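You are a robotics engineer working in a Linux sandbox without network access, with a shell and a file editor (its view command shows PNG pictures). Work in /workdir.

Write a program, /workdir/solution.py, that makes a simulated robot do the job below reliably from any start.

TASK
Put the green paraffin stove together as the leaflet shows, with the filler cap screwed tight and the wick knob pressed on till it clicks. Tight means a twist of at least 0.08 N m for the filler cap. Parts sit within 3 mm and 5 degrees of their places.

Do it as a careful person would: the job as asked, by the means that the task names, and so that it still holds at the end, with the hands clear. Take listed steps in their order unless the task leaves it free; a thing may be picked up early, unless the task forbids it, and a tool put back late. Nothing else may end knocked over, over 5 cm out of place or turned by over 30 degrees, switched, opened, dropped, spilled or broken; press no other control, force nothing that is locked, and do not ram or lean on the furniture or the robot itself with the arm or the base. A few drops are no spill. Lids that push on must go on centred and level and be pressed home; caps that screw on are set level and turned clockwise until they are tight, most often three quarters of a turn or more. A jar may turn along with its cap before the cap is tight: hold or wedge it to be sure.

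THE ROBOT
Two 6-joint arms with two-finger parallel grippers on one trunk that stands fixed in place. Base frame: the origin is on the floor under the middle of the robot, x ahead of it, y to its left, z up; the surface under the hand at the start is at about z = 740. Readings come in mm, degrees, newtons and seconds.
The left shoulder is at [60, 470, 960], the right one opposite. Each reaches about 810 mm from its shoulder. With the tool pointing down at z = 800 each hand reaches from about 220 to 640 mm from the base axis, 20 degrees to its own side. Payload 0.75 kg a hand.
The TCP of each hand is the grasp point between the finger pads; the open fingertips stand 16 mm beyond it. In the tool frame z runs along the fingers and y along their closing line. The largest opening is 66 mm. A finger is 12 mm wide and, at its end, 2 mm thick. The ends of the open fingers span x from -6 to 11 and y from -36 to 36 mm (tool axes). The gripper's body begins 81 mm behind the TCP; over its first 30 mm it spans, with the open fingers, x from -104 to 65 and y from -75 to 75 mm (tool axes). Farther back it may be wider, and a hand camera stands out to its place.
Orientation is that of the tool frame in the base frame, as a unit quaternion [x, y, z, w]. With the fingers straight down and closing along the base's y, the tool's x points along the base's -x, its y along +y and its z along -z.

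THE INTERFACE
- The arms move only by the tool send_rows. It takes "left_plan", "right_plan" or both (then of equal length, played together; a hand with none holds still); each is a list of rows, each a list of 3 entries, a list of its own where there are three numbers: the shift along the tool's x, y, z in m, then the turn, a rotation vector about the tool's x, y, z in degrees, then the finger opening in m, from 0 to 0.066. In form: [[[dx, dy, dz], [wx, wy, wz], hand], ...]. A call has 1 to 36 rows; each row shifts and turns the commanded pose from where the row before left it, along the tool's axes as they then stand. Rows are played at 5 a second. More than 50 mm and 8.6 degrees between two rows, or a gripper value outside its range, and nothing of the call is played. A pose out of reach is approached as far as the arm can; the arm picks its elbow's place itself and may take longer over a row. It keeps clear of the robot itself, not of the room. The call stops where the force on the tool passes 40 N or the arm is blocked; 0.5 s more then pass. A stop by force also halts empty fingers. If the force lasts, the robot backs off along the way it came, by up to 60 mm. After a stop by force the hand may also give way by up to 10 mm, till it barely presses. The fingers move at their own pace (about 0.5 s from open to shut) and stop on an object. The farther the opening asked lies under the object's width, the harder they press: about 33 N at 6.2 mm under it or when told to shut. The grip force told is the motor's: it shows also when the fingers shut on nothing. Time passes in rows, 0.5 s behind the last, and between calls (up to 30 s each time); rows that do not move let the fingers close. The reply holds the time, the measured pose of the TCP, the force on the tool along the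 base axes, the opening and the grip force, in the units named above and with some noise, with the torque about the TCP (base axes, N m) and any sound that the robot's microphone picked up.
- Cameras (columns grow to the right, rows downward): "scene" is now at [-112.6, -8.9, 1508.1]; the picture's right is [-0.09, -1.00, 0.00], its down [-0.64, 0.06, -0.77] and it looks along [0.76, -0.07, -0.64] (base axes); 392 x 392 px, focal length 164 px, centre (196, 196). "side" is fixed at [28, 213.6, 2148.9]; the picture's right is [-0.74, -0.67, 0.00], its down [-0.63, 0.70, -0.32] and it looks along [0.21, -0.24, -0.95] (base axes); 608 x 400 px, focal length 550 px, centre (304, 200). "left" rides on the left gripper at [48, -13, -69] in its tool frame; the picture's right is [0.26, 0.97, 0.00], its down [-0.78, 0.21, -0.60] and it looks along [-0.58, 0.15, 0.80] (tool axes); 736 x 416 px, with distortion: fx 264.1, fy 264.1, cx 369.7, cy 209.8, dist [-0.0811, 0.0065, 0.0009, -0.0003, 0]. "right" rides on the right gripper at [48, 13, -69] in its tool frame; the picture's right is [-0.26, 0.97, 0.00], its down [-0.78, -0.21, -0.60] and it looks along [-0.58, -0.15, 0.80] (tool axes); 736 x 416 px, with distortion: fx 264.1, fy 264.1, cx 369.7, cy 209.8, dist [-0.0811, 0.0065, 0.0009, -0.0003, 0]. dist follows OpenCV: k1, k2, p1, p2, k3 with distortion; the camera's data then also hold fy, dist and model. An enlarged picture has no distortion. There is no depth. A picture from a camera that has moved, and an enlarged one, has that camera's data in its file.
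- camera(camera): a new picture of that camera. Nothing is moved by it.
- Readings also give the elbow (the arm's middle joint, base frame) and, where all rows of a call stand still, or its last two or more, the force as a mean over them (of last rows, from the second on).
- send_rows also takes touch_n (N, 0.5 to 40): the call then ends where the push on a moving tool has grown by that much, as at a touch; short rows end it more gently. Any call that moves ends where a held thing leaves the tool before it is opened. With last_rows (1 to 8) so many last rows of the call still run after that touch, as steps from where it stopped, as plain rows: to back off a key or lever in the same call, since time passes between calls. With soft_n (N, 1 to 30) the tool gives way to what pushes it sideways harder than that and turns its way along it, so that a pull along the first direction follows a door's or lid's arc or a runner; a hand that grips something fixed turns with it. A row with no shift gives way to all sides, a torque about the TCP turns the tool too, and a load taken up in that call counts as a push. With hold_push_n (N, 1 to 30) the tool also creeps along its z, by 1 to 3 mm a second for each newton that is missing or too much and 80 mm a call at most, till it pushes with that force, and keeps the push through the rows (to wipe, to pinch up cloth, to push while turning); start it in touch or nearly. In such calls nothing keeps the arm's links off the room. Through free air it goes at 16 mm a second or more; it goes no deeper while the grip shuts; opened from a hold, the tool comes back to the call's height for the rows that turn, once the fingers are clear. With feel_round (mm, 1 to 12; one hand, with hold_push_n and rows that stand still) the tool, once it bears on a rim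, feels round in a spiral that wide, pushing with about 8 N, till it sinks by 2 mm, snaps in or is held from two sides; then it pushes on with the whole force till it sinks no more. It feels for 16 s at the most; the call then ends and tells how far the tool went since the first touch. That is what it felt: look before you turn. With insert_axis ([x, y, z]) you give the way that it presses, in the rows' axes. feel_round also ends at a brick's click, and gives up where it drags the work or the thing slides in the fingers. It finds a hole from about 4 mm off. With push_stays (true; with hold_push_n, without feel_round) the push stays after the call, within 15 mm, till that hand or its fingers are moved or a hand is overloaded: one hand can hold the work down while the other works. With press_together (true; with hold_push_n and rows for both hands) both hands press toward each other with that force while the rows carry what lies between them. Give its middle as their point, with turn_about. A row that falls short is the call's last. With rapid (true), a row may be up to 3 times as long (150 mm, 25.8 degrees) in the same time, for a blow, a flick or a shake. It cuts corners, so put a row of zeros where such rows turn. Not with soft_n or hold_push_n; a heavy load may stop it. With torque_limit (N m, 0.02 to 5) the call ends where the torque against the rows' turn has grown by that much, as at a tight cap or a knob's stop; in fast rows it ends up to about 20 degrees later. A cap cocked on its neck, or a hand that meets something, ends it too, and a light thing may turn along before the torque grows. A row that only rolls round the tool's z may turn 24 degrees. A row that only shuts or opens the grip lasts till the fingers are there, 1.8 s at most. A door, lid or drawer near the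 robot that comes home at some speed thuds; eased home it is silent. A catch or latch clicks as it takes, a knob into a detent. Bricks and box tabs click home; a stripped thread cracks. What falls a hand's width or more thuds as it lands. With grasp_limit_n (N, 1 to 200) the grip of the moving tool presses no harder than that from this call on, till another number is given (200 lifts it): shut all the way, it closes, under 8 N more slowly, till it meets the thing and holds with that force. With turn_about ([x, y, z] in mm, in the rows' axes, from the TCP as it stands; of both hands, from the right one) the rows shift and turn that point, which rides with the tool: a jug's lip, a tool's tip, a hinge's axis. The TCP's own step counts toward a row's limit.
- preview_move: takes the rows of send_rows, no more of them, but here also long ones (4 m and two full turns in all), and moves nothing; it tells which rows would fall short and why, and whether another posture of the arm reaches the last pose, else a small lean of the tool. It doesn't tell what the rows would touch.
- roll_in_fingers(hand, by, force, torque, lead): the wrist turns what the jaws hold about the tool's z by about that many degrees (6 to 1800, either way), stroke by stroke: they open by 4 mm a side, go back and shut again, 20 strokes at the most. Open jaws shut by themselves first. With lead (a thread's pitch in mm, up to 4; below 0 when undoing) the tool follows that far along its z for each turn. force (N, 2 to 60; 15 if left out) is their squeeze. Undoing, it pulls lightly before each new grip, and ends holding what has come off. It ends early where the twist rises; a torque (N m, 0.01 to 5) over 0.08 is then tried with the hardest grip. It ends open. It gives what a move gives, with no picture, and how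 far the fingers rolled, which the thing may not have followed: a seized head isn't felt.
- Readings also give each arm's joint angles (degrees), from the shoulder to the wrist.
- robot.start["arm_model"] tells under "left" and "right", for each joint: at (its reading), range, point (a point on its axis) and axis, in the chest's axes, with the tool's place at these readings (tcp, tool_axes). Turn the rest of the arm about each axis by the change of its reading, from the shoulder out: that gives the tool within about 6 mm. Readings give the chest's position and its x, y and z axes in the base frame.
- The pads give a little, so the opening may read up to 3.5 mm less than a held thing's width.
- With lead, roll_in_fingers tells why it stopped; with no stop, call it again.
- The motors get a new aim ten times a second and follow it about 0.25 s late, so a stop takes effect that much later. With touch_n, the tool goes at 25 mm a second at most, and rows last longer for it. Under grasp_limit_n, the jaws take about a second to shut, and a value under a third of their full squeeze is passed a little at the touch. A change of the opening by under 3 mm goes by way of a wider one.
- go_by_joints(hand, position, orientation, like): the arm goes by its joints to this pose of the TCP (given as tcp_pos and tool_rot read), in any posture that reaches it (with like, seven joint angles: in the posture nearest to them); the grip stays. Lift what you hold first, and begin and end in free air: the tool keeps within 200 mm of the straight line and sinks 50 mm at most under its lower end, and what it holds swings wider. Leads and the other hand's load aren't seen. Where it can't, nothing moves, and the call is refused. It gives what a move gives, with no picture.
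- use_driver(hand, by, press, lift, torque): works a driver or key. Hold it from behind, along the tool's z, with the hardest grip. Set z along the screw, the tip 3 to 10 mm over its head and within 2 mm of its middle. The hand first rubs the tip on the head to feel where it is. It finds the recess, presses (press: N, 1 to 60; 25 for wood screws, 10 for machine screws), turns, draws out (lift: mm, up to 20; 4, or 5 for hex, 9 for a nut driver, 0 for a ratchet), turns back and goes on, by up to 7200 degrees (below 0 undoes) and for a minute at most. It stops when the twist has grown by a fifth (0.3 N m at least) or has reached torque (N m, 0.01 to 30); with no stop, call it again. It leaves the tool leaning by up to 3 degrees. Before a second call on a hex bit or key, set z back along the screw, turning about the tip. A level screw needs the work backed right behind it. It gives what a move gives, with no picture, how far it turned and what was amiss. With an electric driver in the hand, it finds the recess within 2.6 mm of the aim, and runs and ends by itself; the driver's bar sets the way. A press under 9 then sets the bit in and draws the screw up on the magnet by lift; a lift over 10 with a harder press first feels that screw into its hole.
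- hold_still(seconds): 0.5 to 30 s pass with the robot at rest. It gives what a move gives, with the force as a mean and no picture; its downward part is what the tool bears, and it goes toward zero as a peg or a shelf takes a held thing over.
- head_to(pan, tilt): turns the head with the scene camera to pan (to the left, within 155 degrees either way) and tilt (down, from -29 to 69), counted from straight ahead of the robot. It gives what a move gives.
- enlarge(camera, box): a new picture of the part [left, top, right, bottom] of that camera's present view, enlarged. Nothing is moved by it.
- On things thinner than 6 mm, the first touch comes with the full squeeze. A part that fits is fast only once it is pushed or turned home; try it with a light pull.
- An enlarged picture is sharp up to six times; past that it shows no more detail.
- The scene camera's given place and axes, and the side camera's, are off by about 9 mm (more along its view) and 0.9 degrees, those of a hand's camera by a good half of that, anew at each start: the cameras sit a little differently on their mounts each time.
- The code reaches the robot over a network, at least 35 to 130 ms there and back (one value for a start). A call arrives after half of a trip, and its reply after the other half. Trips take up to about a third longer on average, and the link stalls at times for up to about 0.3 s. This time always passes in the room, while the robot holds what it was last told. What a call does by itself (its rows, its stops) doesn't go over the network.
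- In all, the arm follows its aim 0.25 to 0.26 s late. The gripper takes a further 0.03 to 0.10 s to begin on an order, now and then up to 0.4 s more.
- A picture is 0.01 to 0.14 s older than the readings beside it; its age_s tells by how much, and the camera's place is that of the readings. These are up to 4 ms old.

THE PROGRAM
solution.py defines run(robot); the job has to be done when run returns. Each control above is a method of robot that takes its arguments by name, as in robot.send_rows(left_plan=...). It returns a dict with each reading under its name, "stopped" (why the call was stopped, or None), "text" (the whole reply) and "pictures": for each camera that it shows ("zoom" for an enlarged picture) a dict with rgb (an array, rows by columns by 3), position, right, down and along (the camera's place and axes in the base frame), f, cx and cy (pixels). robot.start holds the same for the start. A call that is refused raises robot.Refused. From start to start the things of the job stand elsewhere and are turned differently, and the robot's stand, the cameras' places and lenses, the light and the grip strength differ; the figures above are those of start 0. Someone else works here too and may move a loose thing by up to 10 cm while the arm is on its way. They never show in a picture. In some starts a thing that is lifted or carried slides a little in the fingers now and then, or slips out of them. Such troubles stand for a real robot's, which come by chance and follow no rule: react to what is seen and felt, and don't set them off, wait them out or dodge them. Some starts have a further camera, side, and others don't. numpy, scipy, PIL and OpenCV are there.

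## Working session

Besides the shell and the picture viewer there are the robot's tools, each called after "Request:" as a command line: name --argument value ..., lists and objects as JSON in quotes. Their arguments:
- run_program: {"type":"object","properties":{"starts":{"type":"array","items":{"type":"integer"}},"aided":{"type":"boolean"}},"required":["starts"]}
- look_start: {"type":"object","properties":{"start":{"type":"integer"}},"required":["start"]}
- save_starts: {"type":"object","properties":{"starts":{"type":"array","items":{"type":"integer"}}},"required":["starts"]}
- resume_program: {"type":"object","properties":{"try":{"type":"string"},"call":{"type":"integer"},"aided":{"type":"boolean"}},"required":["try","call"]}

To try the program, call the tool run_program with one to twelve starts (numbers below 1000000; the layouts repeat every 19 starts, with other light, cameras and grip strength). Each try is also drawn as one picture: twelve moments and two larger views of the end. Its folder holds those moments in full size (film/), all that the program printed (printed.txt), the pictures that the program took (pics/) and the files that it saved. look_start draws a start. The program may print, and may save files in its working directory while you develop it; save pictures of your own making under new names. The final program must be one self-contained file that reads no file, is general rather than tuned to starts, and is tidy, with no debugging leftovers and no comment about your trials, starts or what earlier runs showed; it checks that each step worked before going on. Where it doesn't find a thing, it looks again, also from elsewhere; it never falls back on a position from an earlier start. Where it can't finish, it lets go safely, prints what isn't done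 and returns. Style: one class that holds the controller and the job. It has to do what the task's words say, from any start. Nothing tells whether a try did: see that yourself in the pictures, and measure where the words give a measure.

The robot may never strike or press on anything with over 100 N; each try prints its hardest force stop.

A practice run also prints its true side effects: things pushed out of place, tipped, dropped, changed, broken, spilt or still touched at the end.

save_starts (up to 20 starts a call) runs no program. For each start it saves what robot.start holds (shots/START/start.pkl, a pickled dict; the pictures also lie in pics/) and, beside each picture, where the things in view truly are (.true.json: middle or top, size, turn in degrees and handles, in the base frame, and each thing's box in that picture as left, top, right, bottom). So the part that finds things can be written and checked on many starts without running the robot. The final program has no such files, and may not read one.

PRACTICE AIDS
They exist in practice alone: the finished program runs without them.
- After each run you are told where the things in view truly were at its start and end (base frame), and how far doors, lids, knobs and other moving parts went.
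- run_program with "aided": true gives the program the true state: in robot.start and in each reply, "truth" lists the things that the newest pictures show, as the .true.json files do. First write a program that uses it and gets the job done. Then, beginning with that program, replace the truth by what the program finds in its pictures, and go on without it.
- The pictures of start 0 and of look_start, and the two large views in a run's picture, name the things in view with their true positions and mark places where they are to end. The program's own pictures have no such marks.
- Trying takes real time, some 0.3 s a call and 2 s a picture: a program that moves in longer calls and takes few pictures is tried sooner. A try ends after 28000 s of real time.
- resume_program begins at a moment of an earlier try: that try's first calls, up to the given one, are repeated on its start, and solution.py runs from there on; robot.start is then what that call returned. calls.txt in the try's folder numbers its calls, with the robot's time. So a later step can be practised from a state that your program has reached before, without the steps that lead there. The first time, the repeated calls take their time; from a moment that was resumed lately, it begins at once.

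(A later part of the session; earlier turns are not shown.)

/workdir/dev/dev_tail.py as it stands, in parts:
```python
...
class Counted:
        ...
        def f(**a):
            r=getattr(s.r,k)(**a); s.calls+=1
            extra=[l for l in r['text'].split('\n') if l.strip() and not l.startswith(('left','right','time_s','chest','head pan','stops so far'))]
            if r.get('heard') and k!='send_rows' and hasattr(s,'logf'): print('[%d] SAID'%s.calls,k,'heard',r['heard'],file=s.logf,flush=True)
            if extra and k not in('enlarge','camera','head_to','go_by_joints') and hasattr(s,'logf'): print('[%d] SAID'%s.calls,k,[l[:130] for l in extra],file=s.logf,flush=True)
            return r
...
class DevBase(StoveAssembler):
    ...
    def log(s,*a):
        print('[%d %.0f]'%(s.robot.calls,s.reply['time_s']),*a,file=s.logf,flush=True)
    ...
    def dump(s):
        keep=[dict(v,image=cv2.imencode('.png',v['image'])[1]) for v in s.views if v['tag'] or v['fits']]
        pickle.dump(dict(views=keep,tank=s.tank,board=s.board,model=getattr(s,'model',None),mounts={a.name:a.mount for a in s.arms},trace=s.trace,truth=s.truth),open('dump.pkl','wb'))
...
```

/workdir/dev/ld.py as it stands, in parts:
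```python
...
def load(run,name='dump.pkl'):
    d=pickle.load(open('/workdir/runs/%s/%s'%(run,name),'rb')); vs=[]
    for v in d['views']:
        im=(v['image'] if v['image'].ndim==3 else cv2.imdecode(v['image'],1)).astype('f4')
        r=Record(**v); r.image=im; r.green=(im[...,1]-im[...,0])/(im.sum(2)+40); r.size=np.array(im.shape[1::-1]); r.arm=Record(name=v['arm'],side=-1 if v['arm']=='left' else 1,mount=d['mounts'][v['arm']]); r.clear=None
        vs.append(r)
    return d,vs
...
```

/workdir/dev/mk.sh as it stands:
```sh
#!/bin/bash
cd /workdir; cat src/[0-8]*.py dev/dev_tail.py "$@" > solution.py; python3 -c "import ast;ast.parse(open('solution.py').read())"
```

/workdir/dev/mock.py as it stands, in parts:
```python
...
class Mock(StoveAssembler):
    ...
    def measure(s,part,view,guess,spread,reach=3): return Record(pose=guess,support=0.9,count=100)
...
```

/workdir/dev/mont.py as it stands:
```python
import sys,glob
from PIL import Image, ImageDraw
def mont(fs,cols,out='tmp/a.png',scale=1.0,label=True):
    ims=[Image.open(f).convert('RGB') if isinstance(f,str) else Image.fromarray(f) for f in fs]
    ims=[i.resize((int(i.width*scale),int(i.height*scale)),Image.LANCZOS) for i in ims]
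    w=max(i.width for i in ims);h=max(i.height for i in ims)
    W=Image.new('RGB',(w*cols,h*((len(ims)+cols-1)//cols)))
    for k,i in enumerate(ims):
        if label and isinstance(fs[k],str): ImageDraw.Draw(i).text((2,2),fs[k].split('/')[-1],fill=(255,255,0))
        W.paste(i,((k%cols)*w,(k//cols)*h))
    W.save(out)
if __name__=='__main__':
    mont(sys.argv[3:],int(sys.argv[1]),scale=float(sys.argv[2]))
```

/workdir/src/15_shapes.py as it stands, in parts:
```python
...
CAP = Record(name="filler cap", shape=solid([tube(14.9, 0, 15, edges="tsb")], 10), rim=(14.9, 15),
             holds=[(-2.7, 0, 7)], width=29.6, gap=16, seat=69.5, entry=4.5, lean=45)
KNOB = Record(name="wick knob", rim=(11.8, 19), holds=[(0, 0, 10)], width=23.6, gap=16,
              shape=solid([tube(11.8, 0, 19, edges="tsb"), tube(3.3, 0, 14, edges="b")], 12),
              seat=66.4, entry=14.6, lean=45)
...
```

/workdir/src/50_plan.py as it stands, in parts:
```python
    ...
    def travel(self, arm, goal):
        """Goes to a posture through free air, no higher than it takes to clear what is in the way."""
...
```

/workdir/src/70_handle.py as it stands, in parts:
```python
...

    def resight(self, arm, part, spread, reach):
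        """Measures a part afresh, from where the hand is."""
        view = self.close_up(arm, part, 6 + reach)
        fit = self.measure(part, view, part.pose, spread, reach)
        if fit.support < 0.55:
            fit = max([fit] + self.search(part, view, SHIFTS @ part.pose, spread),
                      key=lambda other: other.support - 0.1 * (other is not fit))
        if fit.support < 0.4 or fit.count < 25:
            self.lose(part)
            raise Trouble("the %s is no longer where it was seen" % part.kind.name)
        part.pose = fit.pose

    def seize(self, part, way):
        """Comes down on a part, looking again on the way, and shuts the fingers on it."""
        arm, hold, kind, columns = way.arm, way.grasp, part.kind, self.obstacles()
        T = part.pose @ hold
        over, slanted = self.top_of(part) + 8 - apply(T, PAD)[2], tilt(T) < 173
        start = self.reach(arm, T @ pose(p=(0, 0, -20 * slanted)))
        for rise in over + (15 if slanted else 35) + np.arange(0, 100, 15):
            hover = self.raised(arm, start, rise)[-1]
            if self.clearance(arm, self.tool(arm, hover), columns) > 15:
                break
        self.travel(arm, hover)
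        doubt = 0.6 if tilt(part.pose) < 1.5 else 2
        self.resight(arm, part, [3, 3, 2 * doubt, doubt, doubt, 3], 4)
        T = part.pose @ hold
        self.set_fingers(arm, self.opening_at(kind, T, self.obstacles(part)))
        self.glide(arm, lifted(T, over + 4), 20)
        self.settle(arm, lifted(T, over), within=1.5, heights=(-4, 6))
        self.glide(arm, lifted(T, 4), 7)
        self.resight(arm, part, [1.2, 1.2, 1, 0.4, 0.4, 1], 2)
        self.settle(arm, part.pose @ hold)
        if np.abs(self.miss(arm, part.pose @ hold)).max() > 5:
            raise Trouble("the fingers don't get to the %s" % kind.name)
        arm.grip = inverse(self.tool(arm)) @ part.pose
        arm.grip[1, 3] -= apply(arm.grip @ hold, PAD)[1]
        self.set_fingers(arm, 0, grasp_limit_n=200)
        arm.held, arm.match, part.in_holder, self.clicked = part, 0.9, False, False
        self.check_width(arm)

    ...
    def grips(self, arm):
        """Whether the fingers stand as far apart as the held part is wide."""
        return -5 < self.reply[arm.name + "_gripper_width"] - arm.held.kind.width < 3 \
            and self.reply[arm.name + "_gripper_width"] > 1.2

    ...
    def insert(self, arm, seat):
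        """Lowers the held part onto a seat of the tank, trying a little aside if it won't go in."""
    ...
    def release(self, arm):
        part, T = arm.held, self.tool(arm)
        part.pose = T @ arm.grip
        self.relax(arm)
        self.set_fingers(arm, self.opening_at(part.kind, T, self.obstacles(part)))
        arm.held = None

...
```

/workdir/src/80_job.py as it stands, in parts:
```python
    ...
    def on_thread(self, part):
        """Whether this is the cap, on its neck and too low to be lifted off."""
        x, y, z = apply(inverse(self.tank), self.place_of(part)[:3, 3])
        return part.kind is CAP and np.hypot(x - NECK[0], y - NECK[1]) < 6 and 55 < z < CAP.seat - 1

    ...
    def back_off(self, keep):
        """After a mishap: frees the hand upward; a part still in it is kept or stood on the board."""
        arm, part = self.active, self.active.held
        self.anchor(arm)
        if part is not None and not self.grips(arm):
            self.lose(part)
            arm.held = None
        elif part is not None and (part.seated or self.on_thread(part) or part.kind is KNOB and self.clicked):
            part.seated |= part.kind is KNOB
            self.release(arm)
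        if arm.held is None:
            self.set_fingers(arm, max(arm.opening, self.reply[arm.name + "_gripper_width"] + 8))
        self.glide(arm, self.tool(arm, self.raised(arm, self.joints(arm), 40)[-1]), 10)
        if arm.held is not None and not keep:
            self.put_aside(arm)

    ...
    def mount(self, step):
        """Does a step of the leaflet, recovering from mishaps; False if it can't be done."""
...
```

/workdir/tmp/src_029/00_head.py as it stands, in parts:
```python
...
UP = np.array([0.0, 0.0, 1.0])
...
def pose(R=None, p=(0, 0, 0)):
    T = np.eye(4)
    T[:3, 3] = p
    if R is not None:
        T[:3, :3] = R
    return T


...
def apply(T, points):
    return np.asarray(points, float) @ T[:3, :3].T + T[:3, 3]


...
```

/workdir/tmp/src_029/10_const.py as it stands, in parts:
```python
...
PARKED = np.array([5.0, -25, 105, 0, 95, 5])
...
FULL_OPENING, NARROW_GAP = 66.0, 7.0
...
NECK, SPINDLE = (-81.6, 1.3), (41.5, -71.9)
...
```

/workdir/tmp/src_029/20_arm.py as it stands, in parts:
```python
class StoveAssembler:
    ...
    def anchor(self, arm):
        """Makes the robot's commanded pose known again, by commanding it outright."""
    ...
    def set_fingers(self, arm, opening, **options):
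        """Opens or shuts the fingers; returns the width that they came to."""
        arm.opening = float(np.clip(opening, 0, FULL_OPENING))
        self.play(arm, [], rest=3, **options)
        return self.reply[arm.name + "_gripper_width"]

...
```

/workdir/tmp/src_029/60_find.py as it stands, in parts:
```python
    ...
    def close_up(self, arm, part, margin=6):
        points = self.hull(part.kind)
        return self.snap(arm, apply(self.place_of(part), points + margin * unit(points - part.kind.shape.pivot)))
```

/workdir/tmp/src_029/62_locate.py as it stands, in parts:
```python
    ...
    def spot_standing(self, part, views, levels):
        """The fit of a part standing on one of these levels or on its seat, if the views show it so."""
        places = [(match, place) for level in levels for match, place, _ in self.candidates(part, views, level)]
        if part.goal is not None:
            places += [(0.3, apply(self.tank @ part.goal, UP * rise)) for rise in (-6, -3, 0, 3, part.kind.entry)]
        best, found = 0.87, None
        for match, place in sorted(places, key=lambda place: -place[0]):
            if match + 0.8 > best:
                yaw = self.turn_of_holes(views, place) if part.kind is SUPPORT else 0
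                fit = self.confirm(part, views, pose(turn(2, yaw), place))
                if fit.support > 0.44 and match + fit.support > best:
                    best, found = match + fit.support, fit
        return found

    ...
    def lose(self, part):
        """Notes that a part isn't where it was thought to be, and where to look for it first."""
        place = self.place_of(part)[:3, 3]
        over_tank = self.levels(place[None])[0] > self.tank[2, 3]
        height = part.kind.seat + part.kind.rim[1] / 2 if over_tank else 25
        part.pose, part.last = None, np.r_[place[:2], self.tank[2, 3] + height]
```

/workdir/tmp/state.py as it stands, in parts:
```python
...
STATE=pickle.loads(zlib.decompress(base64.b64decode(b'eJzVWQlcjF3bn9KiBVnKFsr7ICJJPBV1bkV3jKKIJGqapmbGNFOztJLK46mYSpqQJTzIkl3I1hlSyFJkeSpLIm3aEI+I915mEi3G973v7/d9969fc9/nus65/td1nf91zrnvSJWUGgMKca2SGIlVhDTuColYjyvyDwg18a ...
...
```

```bash
cd /workdir; grep -E "PICK|picked|TROUBLE|LOCATE|SAID|HOME|KNOB|MOUNTED 1" runs/030_start310/log.txt | sed -n '/PICK wick/,/MOUNTED 1/p' | cut -c1-220; for r in 310 45 201 206; do grep -B18 "STROKE True" runs/030_start$r/log.txt | grep -oE "Mz \S+|torque grew" | tr '\n' ' '; echo; done
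```

```text
[165 320] PICK wick knob right [ 0.  0. 13.] 40 cant 0 at [586.92   7.2  751.9 ] tilt 0 cost 40
[168 335] fit KNOB pic 168 sup 0.67/73 d [-1.1 -0.6  0.8  0.2 -0.1 -0. ] tilt 0.3
[175 343] fit KNOB pic 175 sup 0.65/73 d [-0.1 -0.4 -0.4 -0.  -0.  -0. ] tilt 0.3
[187 353] held KNOB pic 187 sup 0.67/61 d [ 0.6  1.   0.3  0.1  0.4 -0. ] tilt 0.8
[187 353] picked width 22.8 32.7 grip [ 9.34 -0.1  24.54]
[189 362] held KNOB pic 189 sup 0.64/61 d [-0.  -0.1 -0.1 -0.2 -0.1  0. ] tilt 0.2
[199 370] held KNOB pic 199 sup 0.62/60 d [-0.  -0.   0.  -1.7  1.1 -0. ] tilt 1.6
[201 372] held KNOB pic 201 sup 0.65/60 d [ 0.   0.  -0.1 -0.3  0.2  0. ] tilt 2.9
[203 374] held KNOB pic 203 sup 0.59/60 d [ 0.1  0.3  0.2  5.2 -2.5  0. ] tilt 3.0
[205 376] held KNOB pic 205 sup 0.55/60 d [ 0.2  0.5  0.1  4.7 -2.1  0. ] tilt 7.4
[207 379] held KNOB pic 207 sup 0.54/62 d [ 0.1  0.3  0.5  0.9 -0.3 -0. ] tilt 8.1
[209 382] held KNOB pic 209 sup 0.54/61 d [ 0.2  0.5  0.5  0.1 -0.5  0. ] tilt 8.1
[211 384] held KNOB pic 211 sup 0.56/59 d [ 1.1  1.7  0.2 -0.6 -0.3 -0. ] tilt 7.4
[212] SAID send_rows ['heard: snap', 'stopped in row 1 (right hand): the held thing left the tool; the commanded pose is now the measured one']
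[213 387] TROUBLE the right arm was stopped: stopped in row 1 (right hand): the held thing left the tool; the commanded pose is now the measured one
[225 407] LOCATE wick knob True 2 [467.16 -51.7  812.62] [0. 0. 1.] 
[225 407] PICK wick knob right [ 0.  0. 10.] 10 cant 0 at [467.16 -51.7  812.62] tilt 0 cost 12
[227 412] fit KNOB pic 227 sup 0.34/73 d [ 0.3 -2.5 -0.3 -0.   0.   0. ] tilt 0.1
[227 412] TROUBLE the wick knob is no longer where it was seen
[238 429] LOCATE wick knob True 2 [466.82 -51.92 812.61] [0. 0. 1.] 
[238 429] PICK wick knob right [ 0.  0. 10.] 10 cant 0 at [466.82 -51.92 812.61] tilt 0 cost 14
[240 435] fit KNOB pic 240 sup 0.39/72 d [ 1.9 -2.5  0.3 -0.2 -0.1 -0. ] tilt 0.2
[240 435] TROUBLE the wick knob is no longer where it was seen
[250 451] LOCATE wick knob True 2 [467.66 -54.07 815.47] [0. 0. 1.] 
[250 451] PICK wick knob right [ 0.  0. 10.] 10 cant 0 at [467.66 -54.07 815.47] tilt 0 cost 9
[252 457] fit KNOB pic 252 sup 0.51/73 d [ 0.7 -1.7  0.7  0.   0.1 -0. ] tilt 0.1
[259 466] fit KNOB pic 259 sup 0.54/72 d [ 0.1 -0.1  0.6 -0.   0.  -0. ] tilt 0.1
[270] SAID send_rows ['heard: pop']
[273 480] held KNOB pic 273 sup 0.65/66 d [-0.6 -0.7  2.2  0.9 -1.4 -0. ] tilt 1.6
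[273 480] picked width 22.9 33.0 grip [ 4.76 -0.11 20.6 ]
[275 484] held KNOB pic 275 sup 0.65/65 d [ 0.1  0.  -0.1  0.1  0.1  0. ] tilt 0.4
[293] SAID send_rows ['heard: snap']
[293 500] HOME True clicked True [ 0.03 -0.23  0.64]
[300 509] MOUNTED 1 True
Mz 0.02 Mz 0.05 Mz 0.04 Mz 0.05 Mz 0.09 Mz 0.0 Mz 0.02 Mz 0.07 torque grew Mz 0.21 Mz 0.26 Mz 0.22 Mz 0.23 Mz 0.22 
Mz -0.08 Mz 0.09 torque grew Mz 0.15 Mz 0.14 Mz 0.11 Mz 0.13 Mz 0.1 torque grew Mz 0.15 Mz 0.16 Mz 0.17 Mz 0.28 Mz 0.2 
Mz 0.05 Mz 0.1 Mz 0.03 Mz 0.06 Mz 0.04 Mz 0.05 Mz 0.06 torque grew Mz 0.18 Mz 0.18 Mz 0.18 Mz 0.2 Mz 0.2 
Mz 0.08 Mz 0.22 Mz 0.27 Mz 0.28 Mz 0.13 Mz 0.11 Mz 0.16 Mz 0.17 Mz 0.19 Mz 0.22 Mz 0.15 Mz 0.21 Mz 0.16 Mz 0.2 Mz 0.15 Mz 0.12 Mz 0.11 
```

```bash
cd /workdir && python3 - <<'E'
import sys; sys.path.insert(0,'dev')
from mont import mont
import glob,pickle,numpy as np
fs=sorted(glob.glob('runs/029_start310/pics/*_zoom.png'))
print([f[-12:-9] for f in fs[-12:]])
mont(fs[-6:],3,'tmp/a.png',0.7)
for r in (310,45,201,206):
    d=pickle.load(open('runs/030_start%d/dump.pkl'%r,'rb'))
    L=[l for l in open('runs/030_start%d/log.txt'%r) if 'STROKE True' in l]; n=int(L[-1].split()[0][1:])
    tr=[t for t in d['trace'] if n-4<=t['n']<=n]
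    print(r,[t['g'] for t in tr],np.round([abs((t['q']-t['cmd'])[5]) for t in tr],2))
E
sed -n '150,218p' runs/029_start310/calls.txt | tr '\n' ';'
```

```text
['104', '110', '112', '113', '123', '137', '158', '180', '202', '214', '223', '227']
310 [19.1, 19.5, 19.4, 19.5, 19.8] [1.13 1.29 1.22 1.11 1.2 ]
45 [22.3, 21.9, 22.3, 21.7, 21.7] [0.83 1.01 0.93 0.96 0.81]
201 [18.7, 19.9, 19.7, 19.6, 19.7] [1.12 0.83 1.04 0.98 1.04]
206 [19.1, 18.6, 19.4, 19.9, 17.4] [0.6  0.79 0.7  0.64 0.29]
150 292.7 s send_rows;151 296.5 s send_rows;152 296.6 s enlarge;153 297.5 s send_rows;154 299.3 s send_rows;155 300.5 s send_rows;156 302.5 s send_rows;157 305.4 s send_rows;158 306.4 s send_rows;159 307.4 s send_rows;160 308.4 s send_rows;161 309.4 s send_rows;162 310.4 s send_rows;163 311.5 s send_rows;164 312.5 s send_rows;165 313.5 s send_rows;166 314.7 s send_rows;167 315.8 s send_rows;168 316.8 s send_rows;169 317.8 s send_rows;170 318.8 s send_rows;171 319.8 s send_rows;172 320.8 s send_rows;173 320.9 s enlarge;174 321.8 s send_rows;175 323.2 s send_rows;176 324.4 s send_rows;177 325.6 s send_rows;178 326.9 s send_rows;179 328.1 s send_rows;180 329.9 s send_rows;181 338.1 s send_rows;182 343.8 s send_rows;183 343.9 s enlarge;184 345.7 s go_by_joints;185 346.9 s send_rows;186 348.0 s send_rows;187 349.1 s send_rows;188 350.3 s send_rows;189 351.3 s send_rows;190 352.4 s send_rows;191 355.2 s send_rows;192 355.3 s enlarge;193 360.6 s send_rows;194 365.6 s send_rows;195 365.7 s enlarge;196 382.3 s go_by_joints;197 383.6 s send_rows;198 384.6 s send_rows;199 385.8 s send_rows;200 387.0 s send_rows;201 387.9 s send_rows;202 389.1 s send_rows;203 392.1 s go_by_joints;204 393.4 s send_rows;205 394.6 s send_rows;206 396.0 s send_rows;207 397.4 s send_rows;208 398.6 s send_rows;209 399.9 s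 send_rows;210 402.7 s go_by_joints;211 403.9 s send_rows;212 405.2 s send_rows;213 406.7 s send_rows;214 407.9 s send_rows;215 409.1 s send_rows;216 410.2 s send_rows;217 413.3 s go_by_joints;218 414.5 s send_rows;
```

View /workdir/tmp/a.png

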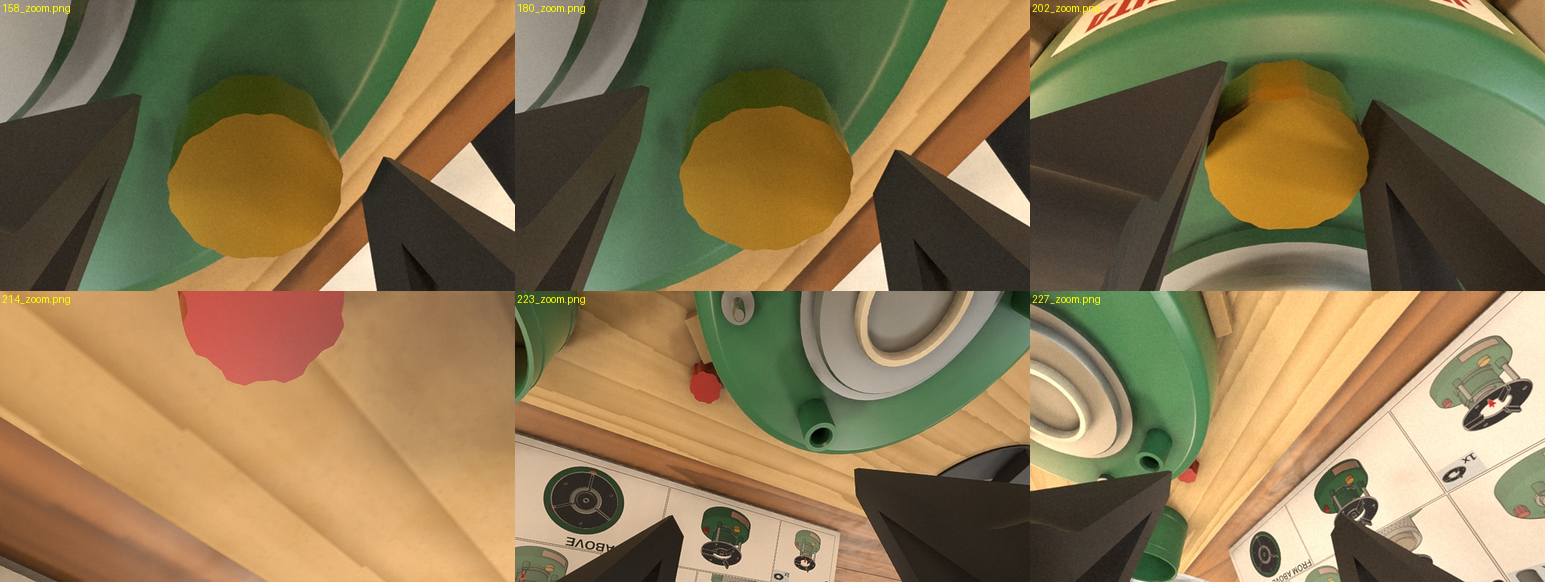

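```bash
cd /workdir && cat dev/res.py; cat dev/e10.py; python3 -c "
import pickle
from types import SimpleNamespace
m=pickle.load(open('runs/030_start310/marks.pkl','rb')); print({k:v[0] for k,v in m.items()})"
```

```text
# usage: res.py run mark exp.py  -> builds solution.py with the state embedded, prints the call number
import sys,pickle,base64,subprocess,zlib
run,mark,exp=sys.argv[1:4]
n,st=pickle.load(open('/workdir/runs/%s/marks.pkl'%run,'rb'))[mark]; n-=run.startswith('010')
open('/workdir/tmp/state.py','w').write("import zlib\nSTATE=pickle.loads(zlib.decompress(base64.b64decode(%r)))\nMARK=%r; CALL=%d\n"%(base64.b64encode(zlib.compress(pickle.dumps(st))),mark,n))
subprocess.run(['/workdir/dev/mk.sh','tmp/state.py',exp]); print('call',n)
def run(robot):
    s=DevBase(robot,STATE); s.drawing=1; arm=s.active
    def truth(tag):
        r=s.robot.r.camera(camera=arm.name); t=[x for x in r.get('truth',[]) if x['name'] in('wick knob','stove tank')]
        print(tag,[(x['name'][:4],x['centre']) for x in t],'foot',apply(inverse(s.tank)@s.tool(arm),arm.grip[:3,3]).round(1),s.reply[arm.name+'_force'],s.clicked)
    try:
        truth('start'); s.anchor(arm); truth('anchored')
        for k in range(5):
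            s.bear_down(arm,-2.5); truth('pull')
        for k in range(12):
            s.bear_down(arm,3.5); truth('push')
            if s.clicked: break
    except Exception: print(traceback.format_exc()[-700:])
{'cal': 56, 'part0': 56, 'survey': 75, 'held0': 96, 'part1': 165, 'held1': 187, 'held1x': 273, 'part2': 300, 'held2': 316, 'part3': 345, 'held3': 359, 'part4': 395, 'held4': 415, 'part5': 440, 'held5': 461, 'part6': 500, 'held6': 519, 'part7': 557, 'held7': 584, 'part8': 625, 'held8': 644, 'part9': 681, 'held9': 698}
```

```bash
cd /workdir && grep -hoE "heard[: ]+[^]]*" runs/0[23]*/log.txt | cut -c1-40 | sed "s/'.*//" | sort | uniq -c; python3 - <<'E'
def sub(f,a,b):
    s=open(f).read(); assert s.count(a)==1,(f,a,s.count(a)); open(f,'w').write(s.replace(a,b))
sub('src/80_job.py','''        if part is not None and not self.grips(arm):
            self.lose(part)
            arm.held = None
        elif part is not None and (part.seated or self.on_thread(part) or part.kind is KNOB and self.clicked):
            part.seated |= part.kind is KNOB
            self.release(arm)
''','''        if part is not None and part.kind is KNOB and self.clicked:
            part.seated, part.pose = True, self.tank @ pose(p=(*SPINDLE, KNOB.seat))
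        if part is not None and not self.grips(arm):
            if not part.seated:
                self.lose(part)
            arm.held = None
        elif part is not None and (part.seated or self.on_thread(part)):
            self.release(arm)
''')
sub('src/62_locate.py','''            places += [(0.3, apply(self.tank @ part.goal, UP * rise)) for rise in (-6, -3, 0, 3, part.kind.entry)]
''','''            rises = (-6, -3) * (part.kind is CAP) + (0, 3, part.kind.entry)
            places += [(0.3, apply(self.tank @ part.goal, UP * rise)) for rise in rises]
''')
E
cat > dev/e12.py <<'E'
def run(robot):
    s=DevBase(robot,STATE); s.drawing=1; s.verbose=1
    try:
        for a in s.arms: s.anchor(a)
        s.active=s.arms[0]; s.travel(s.active,PARKED)
        for a in s.arms: s.set_fingers(a,FULL_OPENING)
        s.lose(s.parts[1])
        for step in (1,2): print(s.mount(step))
        s.travel(s.active,PARKED)
    except Exception: print(traceback.format_exc()[-700:]); s.log(traceback.format_exc())
    s.dump()
E
python3 dev/res.py 030_start310 part1 dev/e12.py
```

```text
      2 heard: pop
     37 heard: snap
      2 heard: thud
call 165
```

Request:
resume_program --try "029_start310" --call 247 --aided true

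```text
start 310: the program ran to its end; ended at 770 s after 176 calls; force stops 0; side effects: none; picture: runs/031_start310/film.png
truly, at the start (base frame, mm): narrow burner sleeve middle [285.0, 190.0, 791.0], turned 35.0 degrees; wide burner sleeve middle [297.0, 333.0, 789.0], turned -170.0 degrees; flame spreader middle [534.0, -281.0, 764.0], turned -120.0 degrees; heat shield middle [525.0, -185.0, 791.0], turned -90.0 degrees; stove post middle [330.0, -295.0, 808.0], turned -90.0 degrees; stove post middle [385.0, -295.0, 808.0], turned -90.0 degrees; stove post middle [440.0, -295.0, 808.0], turned -90.0 degrees; pot support middle [529.0, 326.0, 763.0], turned 172.0 degrees; filler cap middle [277.0, 13.0, 759.0], turned 131.0 degrees; wick knob middle [582.0, 10.0, 761.0], turned 70.0 degrees; stove tank middle [425.0, 20.0, 796.0], turned -90.0 degrees; stove work board middle [445.0, 20.0, 756.0], turned -90.0 degrees; stove leaflet middle [757.0, 3.0, 873.0], turned -91.0 degrees
truly, at the end (base frame, mm): narrow burner sleeve middle [425.0, 20.0, 865.0], turned 27.0 degrees; wide burner sleeve middle [297.0, 333.0, 789.0], turned -170.0 degrees; flame spreader middle [534.0, -281.0, 764.0], turned -120.0 degrees; heat shield middle [525.0, -185.0, 791.0], turned -90.0 degrees; stove post middle [330.0, -295.0, 808.0], turned -90.0 degrees; stove post middle [385.0, -295.0, 808.0], turned -90.0 degrees; stove post middle [440.0, -295.0, 808.0], turned -90.0 degrees; pot support middle [529.0, 326.0, 763.0], turned 172.0 degrees; filler cap middle [342.0, 22.0, 823.0], turned -129.0 degrees; wick knob middle [464.0, -53.0, 828.0], turned 22.0 degrees
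wick knob: the wick knob is no longer where it was seen
wick knob: the wick knob is no longer where it was seen
wick knob: the wick knob is no longer where it was seen
wick knob: the wick knob is no longer where it was seen
The wick knob is pressed home; its click was heard.
True
True
```

```bash
cd /workdir && grep -E "PICK|picked|TROUBLE|LOCATE|SAID|HOME|KNOB|MOUNTED 1|RELAY" runs/031_start310/log.txt | cut -c1-200 | head -50; python3 - <<'E'
import sys,glob; sys.path.insert(0,'dev')
from mont import mont
mont(sorted(glob.glob('runs/031_start310/o*_KNOB.jpg'))[:12],3,'tmp/a.png',0.7)
E
```

```text
[176 481] LOCATE wick knob True 2 [535.93 -50.17 751.98] [ 0.01 -0.01  1.  ] 
[176 481] PICK wick knob right [ 0.  0. 13.] 10 cant 11 at [535.93 -50.17 751.98] tilt 1 cost 36
[178 503] fit KNOB pic 178 sup 0.62/48 d [-0.9  0.3  0.7 -0.1 -0.  -0. ] tilt 0.7
[186 511] fit KNOB pic 186 sup 0.59/15 d [-0.2 -0.1 -0.1  0.  -0.  -0. ] tilt 0.7
[186 511] TROUBLE the wick knob is no longer where it was seen
[198 533] LOCATE wick knob True 2 [535.99 -50.   751.91] [ 0. -0.  1.] 
[198 533] PICK wick knob right [ 0.  0. 13.] 5 cant 11 at [535.99 -50.   751.91] tilt 0 cost 39
[200 545] fit KNOB pic 200 sup 0.62/45 d [-0.9 -0.   1.  -0.  -0.  -0. ] tilt 0.0
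[207 552] fit KNOB pic 207 sup 0.57/17 d [ 0.1  0.3  0.1  0.  -0.  -0. ] tilt 0.0
[207 552] TROUBLE the wick knob is no longer where it was seen
[219 573] LOCATE wick knob True 2 [535.87 -50.29 751.88] [ 0. -0.  1.] 
[219 573] PICK wick knob right [ 0.  0. 13.] 5 cant 11 at [535.87 -50.29 751.88] tilt 0 cost 54
[221 586] fit KNOB pic 221 sup 0.48/45 d [-1.   0.4  0.  -0.   0.  -0. ] tilt 0.0
[229 595] fit KNOB pic 229 sup 0.56/14 d [-0.3  0.3 -0.3 -0.   0.   0. ] tilt 0.0
[229 595] TROUBLE the wick knob is no longer where it was seen
[240 616] LOCATE wick knob True 2 [535.73 -50.13 751.9 ] [-0. -0.  1.] 
[240 616] PICK wick knob right [ 0.  0. 13.] 10 cant 11 at [535.73 -50.13 751.9 ] tilt 0 cost 58
[242 629] fit KNOB pic 242 sup 0.45/47 d [-0.  -0.2  0.4  0.  -0.  -0. ] tilt 0.0
[250 638] fit KNOB pic 250 sup 0.46/13 d [-0.6  0.4 -0.4  0.   0.   0. ] tilt 0.1
[250 638] TROUBLE the wick knob is no longer where it was seen
[262 661] LOCATE wick knob True 2 [535.86 -50.23 751.88] [-0. -0.  1.] 
[262 661] PICK wick knob right [ 0.  0. 13.] 0 cant -11 at [535.86 -50.23 751.88] tilt 0 cost 48
[264 671] fit KNOB pic 264 sup 0.62/72 d [ 0.1 -0.7  0.8  0.1  0.  -0. ] tilt 0.1
[271 678] fit KNOB pic 271 sup 0.57/72 d [ 0.3 -0.2 -0.1  0.   0.  -0. ] tilt 0.1
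[282 688] held KNOB pic 282 sup 0.41/59 d [-0.8 -0.4  0.2  0.6 -0.1 -0. ] tilt 0.6
[282 688] picked width 23.0 33.0 grip [ 2.28  3.03 26.48]
[284 696] held KNOB pic 284 sup 0.60/60 d [-0.   0.6 -0.   3.2 -1.5  0. ] tilt 3.8
[298 708] held KNOB pic 298 sup 0.62/60 d [ 0.  -0.   0.   0.3 -0.2 -0. ] tilt 0.5
[299] SAID send_rows ['heard: snap']
[299 710] HOME True clicked True [0.36 0.23 1.35]
[306 719] MOUNTED 1 True
[306 719] PICK narrow sleeve left [ 0.  0. 66.] 10 cant 0 at [290.58 188.54 751.8 ] tilt 0 cost 4
[321 741] picked width 40.6 32.4 grip [14.78 -0.05 79.32]
[331 754] HOME True clicked False [-0.55 -0.64  1.23]
```

View /workdir/tmp/a.png

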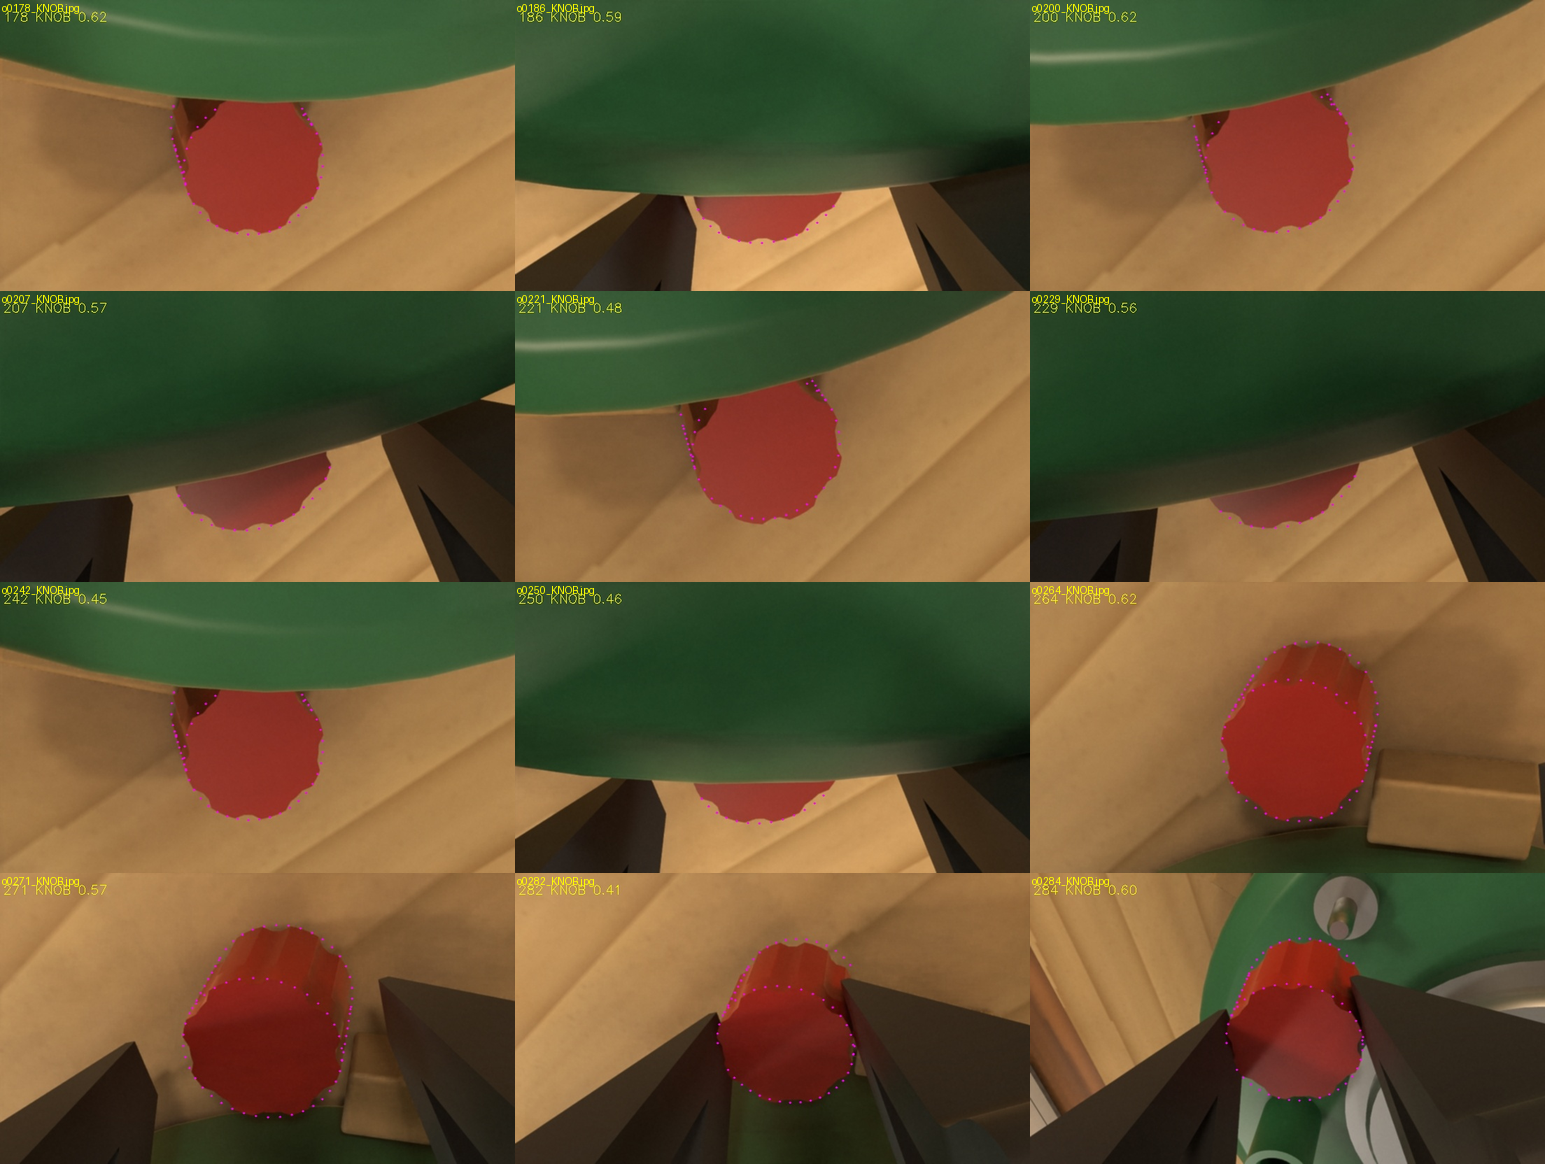

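```bash
cd /workdir && python3 - <<'E'
def sub(f,a,b):
    s=open(f).read(); assert s.count(a)==1,(f,a,s.count(a)); open(f,'w').write(s.replace(a,b))
sub('src/70_handle.py','''    def resight(self, arm, part, spread, reach):
        """Measures a part afresh, from where the hand is."""
        view = self.close_up(arm, part, 6 + reach)
        fit = self.measure(part, view, part.pose, spread, reach)
''','''    def resight(self, arm, part, spread, reach, just_seen=False):
        """Measures a part afresh, from where the hand is; one that was just seen may be hidden now."""
        view = self.close_up(arm, part, 6 + reach)
        fit = self.measure(part, view, part.pose, spread, reach)
        if just_seen and fit.count < 25:
            return
''')
sub('src/70_handle.py','self.resight(arm, part, [1.2, 1.2, 1, 0.4, 0.4, 1], 2)','self.resight(arm, part, [1.2, 1.2, 1, 0.4, 0.4, 1], 2, just_seen=True)')
E
python3 dev/res.py 030_start310 part1 dev/e12.py; (timeout 550 python3 dev/mock.py 0 1 2 3 4 5 6 7 8 9 > tmp/m1.txt & timeout 550 python3 dev/mock.py 10 11 12 13 14 15 16 17 18 > tmp/m2.txt; wait); cat tmp/m1.txt tmp/m2.txt | cut -c1-260
```

```text
call 165
0 [425. -30.] 558s 381calls 84pics cpu14 cap:r0/12(e68) knob:r15/12(e78) narr:l20/8(e51) wide:l25/10(e61) spre:r10/4(e52) shie:r15/5(e67) post:r20/6(e46) post:r15/5(e46) post:r0/3(e66) supp:l20/6(e36)
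1 [425.  20.] 599s 401calls 88pics cpu18 cap:r10/11* cap:r0/3(e48) knob:r5/5(e47) narr:l10/4(e52) wide:l15/7(e61) spre:r20/7(e52) shie:r25/6(e66) post:r30/11(e47) post:r25/10(e44) post:r0/3(e48) supp:l10/5(e50)
2 [475. 170.] 660s 453calls 96pics cpu38 cap:l0/5(e93) knob:r20/11* knob:l10/6(e53) narr:l0/3(e65) wide:l20/5(e91) spre:l20/5(e88) shie:r30/7* shie:l0/3(e67) post:l35/10(e87) post:r0/3* post:l0/3(e84) post:r40/15(e49) supp:l0/4(e72)
3 [425.  70.] 694s 460calls 96pics cpu42 cap:r0/3* cap:l0/4(e81) knob:r15/8(e47) narr:l10/4(e69) wide:l5/4(e61) spre:r30/11(e51) shie:r35/10(e64) post:r5/4* post:l15/5(e51) post:r0/3* post:l0/3(e76) post:r10/4(e47) supp:l0/4(e59)
4 [425. 120.] 679s 468calls 96pics cpu45 cap:r25/8* cap:l0/4(e93) knob:r25/16(e47) narr:l0/3(e68) wide:l0/3(e68) spre:l20/7(e90) shie:l25/6(e98) post:r0/3* post:l10/4(e55) post:r0/3* post:l0/3(e87) post:r25/6(e56) supp:l0/4(e73)
5 [425. 120.] 710s 489calls 100pics cpu50 cap:l20/33* cap:l0/3(e93) knob:l10/6(e55) narr:l0/3(e68) wide:l0/3(e68) spre:l20/6(e90) shie:r0/4* shie:l0/3(e70) post:r0/3* post:l10/4(e55) post:r0/3* post:l0/3(e87) post:r25/6(e56) supp:l0/3(e73)
6 [425.  20.] 573s 386calls 84pics cpu18 cap:l0/4(e66) knob:r40/38(e48) narr:l10/4(e52) wide:l15/8(e61) spre:r20/9(e52) shie:r25/6(e66) post:r30/11(e47) post:r25/10(e44) post:r0/3(e48) supp:l10/6(e50)
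7 [525. 170.] 778s 528calls 108pics cpu42 cap:l10/4* cap:l0/3(e82) knob:r30/13* knob:l20/7(e53) narr:l20/6(e78) wide:l10/4(e64) spre:r15/16* spre:l15/5(e69) shie:r45/29* shie:l35/12(e96) post:l40/16(e80) post:r5/4* post:l5/4(e76) post:r15/5* post:l10/4(e56) su
8 [425. 120.] 673s 466calls 96pics cpu46 cap:l0/10(e93) knob:l10/6(e55) narr:l0/3(e68) wide:l0/3(e68) spre:l25/8(e95) shie:r0/3* shie:l0/3(e69) post:r0/3* post:l10/4(e55) post:r0/3* post:l0/3(e87) post:r25/6(e56) supp:l0/3(e73)
9 [475. 270.] 556s 397calls 88pics cpu13 cap:l15/11* cap:l0/3(e109) knob:l0/3(e63) narr:l10/4(e94) wide:l0/3(e83) spre:l10/7(e91) shie:l30/8(e115) post:l15/5(e77) post:l20/7(e114) post:l30/7(e111) supp:l0/3(e89)
10 [525.  20.] 651s 432calls 92pics cpu35 cap:r30/9* cap:l0/4(e30) knob:r25/7(e47) narr:l25/9(e47) wide:l30/11(e57) spre:r35/12(e48) shie:r35/9(e56) post:r45/17(e36) post:r15/5* post:l10/4(e48) post:r20/6(e54) supp:l30/12(e46)
11 [425. -30.] 550s 377calls 84pics cpu14 cap:r0/3(e68) knob:r5/19(e64) narr:r20/5(e72) wide:l25/10(e61) spre:r10/4(e52) shie:r15/5(e67) post:r20/6(e46) post:r15/5(e46) post:r0/3(e66) supp:l30/11(e44)
12 [475.  20.] 612s 402calls 88pics cpu26 cap:r5/4* cap:l0/8(e53) knob:r15/10(e47) narr:l20/6(e55) wide:l25/7(e64) spre:l20/6(e51) shie:r30/8(e63) post:r40/14(e49) post:r35/12(e50) post:r10/4(e51) supp:l20/8(e48)
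13 [475. 170.] 713s 478calls 100pics cpu43 cap:r5/9* cap:l0/3(e93) knob:r5/4* knob:l10/4(e54) narr:l20/5(e91) wide:l0/3(e66) spre:r25/6* spre:l0/3(e62) shie:l35/11(e104) post:l35/10(e87) post:r0/3* post:l0/3(e84) post:r40/15(e49) supp:l0/3(e72)
14 [425. 120.] 778s 519calls 104pics cpu55 cap:r0/3* cap:l0/3(e93) knob:r30/15(e56) narr:l25/6(e98) wide:l0/3(e68) spre:r10/5* spre:l0/3(e65) shie:r0/3* shie:l0/3(e69) post:r0/3* post:l10/4(e55) post:r0/3* post:l0/3(e87) post:r25/6(e56) supp:l0/3(e73)
15 [475. 120.] 727s 485calls 100pics cpu45 cap:r5/4* cap:l0/4(e83) knob:r35/13(e48) narr:l20/6(e81) wide:l5/4(e61) spre:l10/4(e65) shie:r30/8* shie:l0/4(e66) post:r0/3* post:l15/5(e47) post:r0/3* post:l0/3(e75) post:r30/10(e51) supp:l0/3(e60)
16 [475. 120.] 779s 510calls 104pics cpu49 cap:r0/3* cap:l0/3(e83) knob:r35/10(e48) narr:l0/3(e51) wide:l5/4(e61) spre:r25/8* spre:l15/5(e72) shie:r35/10* shie:l0/5(e66) post:r0/3* post:l15/5(e47) post:r0/3* post:l0/3(e75) post:r30/10(e51) supp:l0/3(e60)
17 [425. 120.] 734s 493calls 100pics cpu49 cap:r0/3* cap:l0/3(e93) knob:r25/10(e46) narr:l0/3(e68) wide:l0/3(e68) spre:l20/8(e90) shie:r0/4* shie:l0/3(e70) post:r0/3* post:l10/4(e55) post:r0/3* post:l0/3(e87) post:r25/6(e56) supp:l0/3(e73)
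18 [475. -30.] 569s 404calls 84pics cpu12 cap:r0/3(e56) knob:r10/6(e55) narr:r15/5(e49) wide:l30/11(e56) spre:r15/7(e45) shie:r25/6(e69) post:r30/11(e48) post:r25/9(e52) post:r0/3(e50) supp:l40/16(e46)
```

Request:
resume_program --try "029_start310" --call 247 --aided true

```text
start 310: the program ran to its end; ended at 619 s after 107 calls; force stops 0; side effects: none; picture: runs/032_start310/film.png
truly, at the start (base frame, mm): narrow burner sleeve middle [285.0, 190.0, 791.0], turned 35.0 degrees; wide burner sleeve middle [297.0, 333.0, 789.0], turned -170.0 degrees; flame spreader middle [534.0, -281.0, 764.0], turned -120.0 degrees; heat shield middle [525.0, -185.0, 791.0], turned -90.0 degrees; stove post middle [330.0, -295.0, 808.0], turned -90.0 degrees; stove post middle [385.0, -295.0, 808.0], turned -90.0 degrees; stove post middle [440.0, -295.0, 808.0], turned -90.0 degrees; pot support middle [529.0, 326.0, 763.0], turned 172.0 degrees; filler cap middle [277.0, 13.0, 759.0], turned 131.0 degrees; wick knob middle [582.0, 10.0, 761.0], turned 70.0 degrees; stove tank middle [425.0, 20.0, 796.0], turned -90.0 degrees; stove work board middle [445.0, 20.0, 756.0], turned -90.0 degrees; stove leaflet middle [757.0, 3.0, 873.0], turned -91.0 degrees
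truly, at the end (base frame, mm): narrow burner sleeve middle [425.0, 19.0, 865.0], turned 32.0 degrees; wide burner sleeve middle [297.0, 333.0, 789.0], turned -170.0 degrees; flame spreader middle [534.0, -281.0, 764.0], turned -120.0 degrees; heat shield middle [525.0, -185.0, 791.0], turned -90.0 degrees; stove post middle [330.0, -295.0, 808.0], turned -90.0 degrees; stove post middle [385.0, -295.0, 808.0], turned -90.0 degrees; stove post middle [440.0, -295.0, 808.0], turned -90.0 degrees; pot support middle [529.0, 326.0, 763.0], turned 172.0 degrees; filler cap middle [343.0, 22.0, 823.0], turned -130.0 degrees; wick knob middle [463.0, -55.0, 828.0], turned 119.0 degrees
The wick knob is pressed home; its click was heard.
True
True
```

```bash
cd /workdir && grep -cE '!!|FAILED|tight' tmp/m1.txt tmp/m2.txt; cp -r src tmp/src_033 && cat src/*.py > solution.py && python3 -c "import ast;ast.parse(open('solution.py').read())" && wc solution.py && awk 'length>120' solution.py; grep -nE "open\(|pickle|dbg|truth" solution.py; python3 -m pyflakes solution.py 2>&1 | head; diff tmp/final_029.py solution.py | grep -c '^>'
```

```text
tmp/m1.txt:0
tmp/m2.txt:0
 1674 11073 88675 solution.py
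python3.13: No module named pyflakes
32
```

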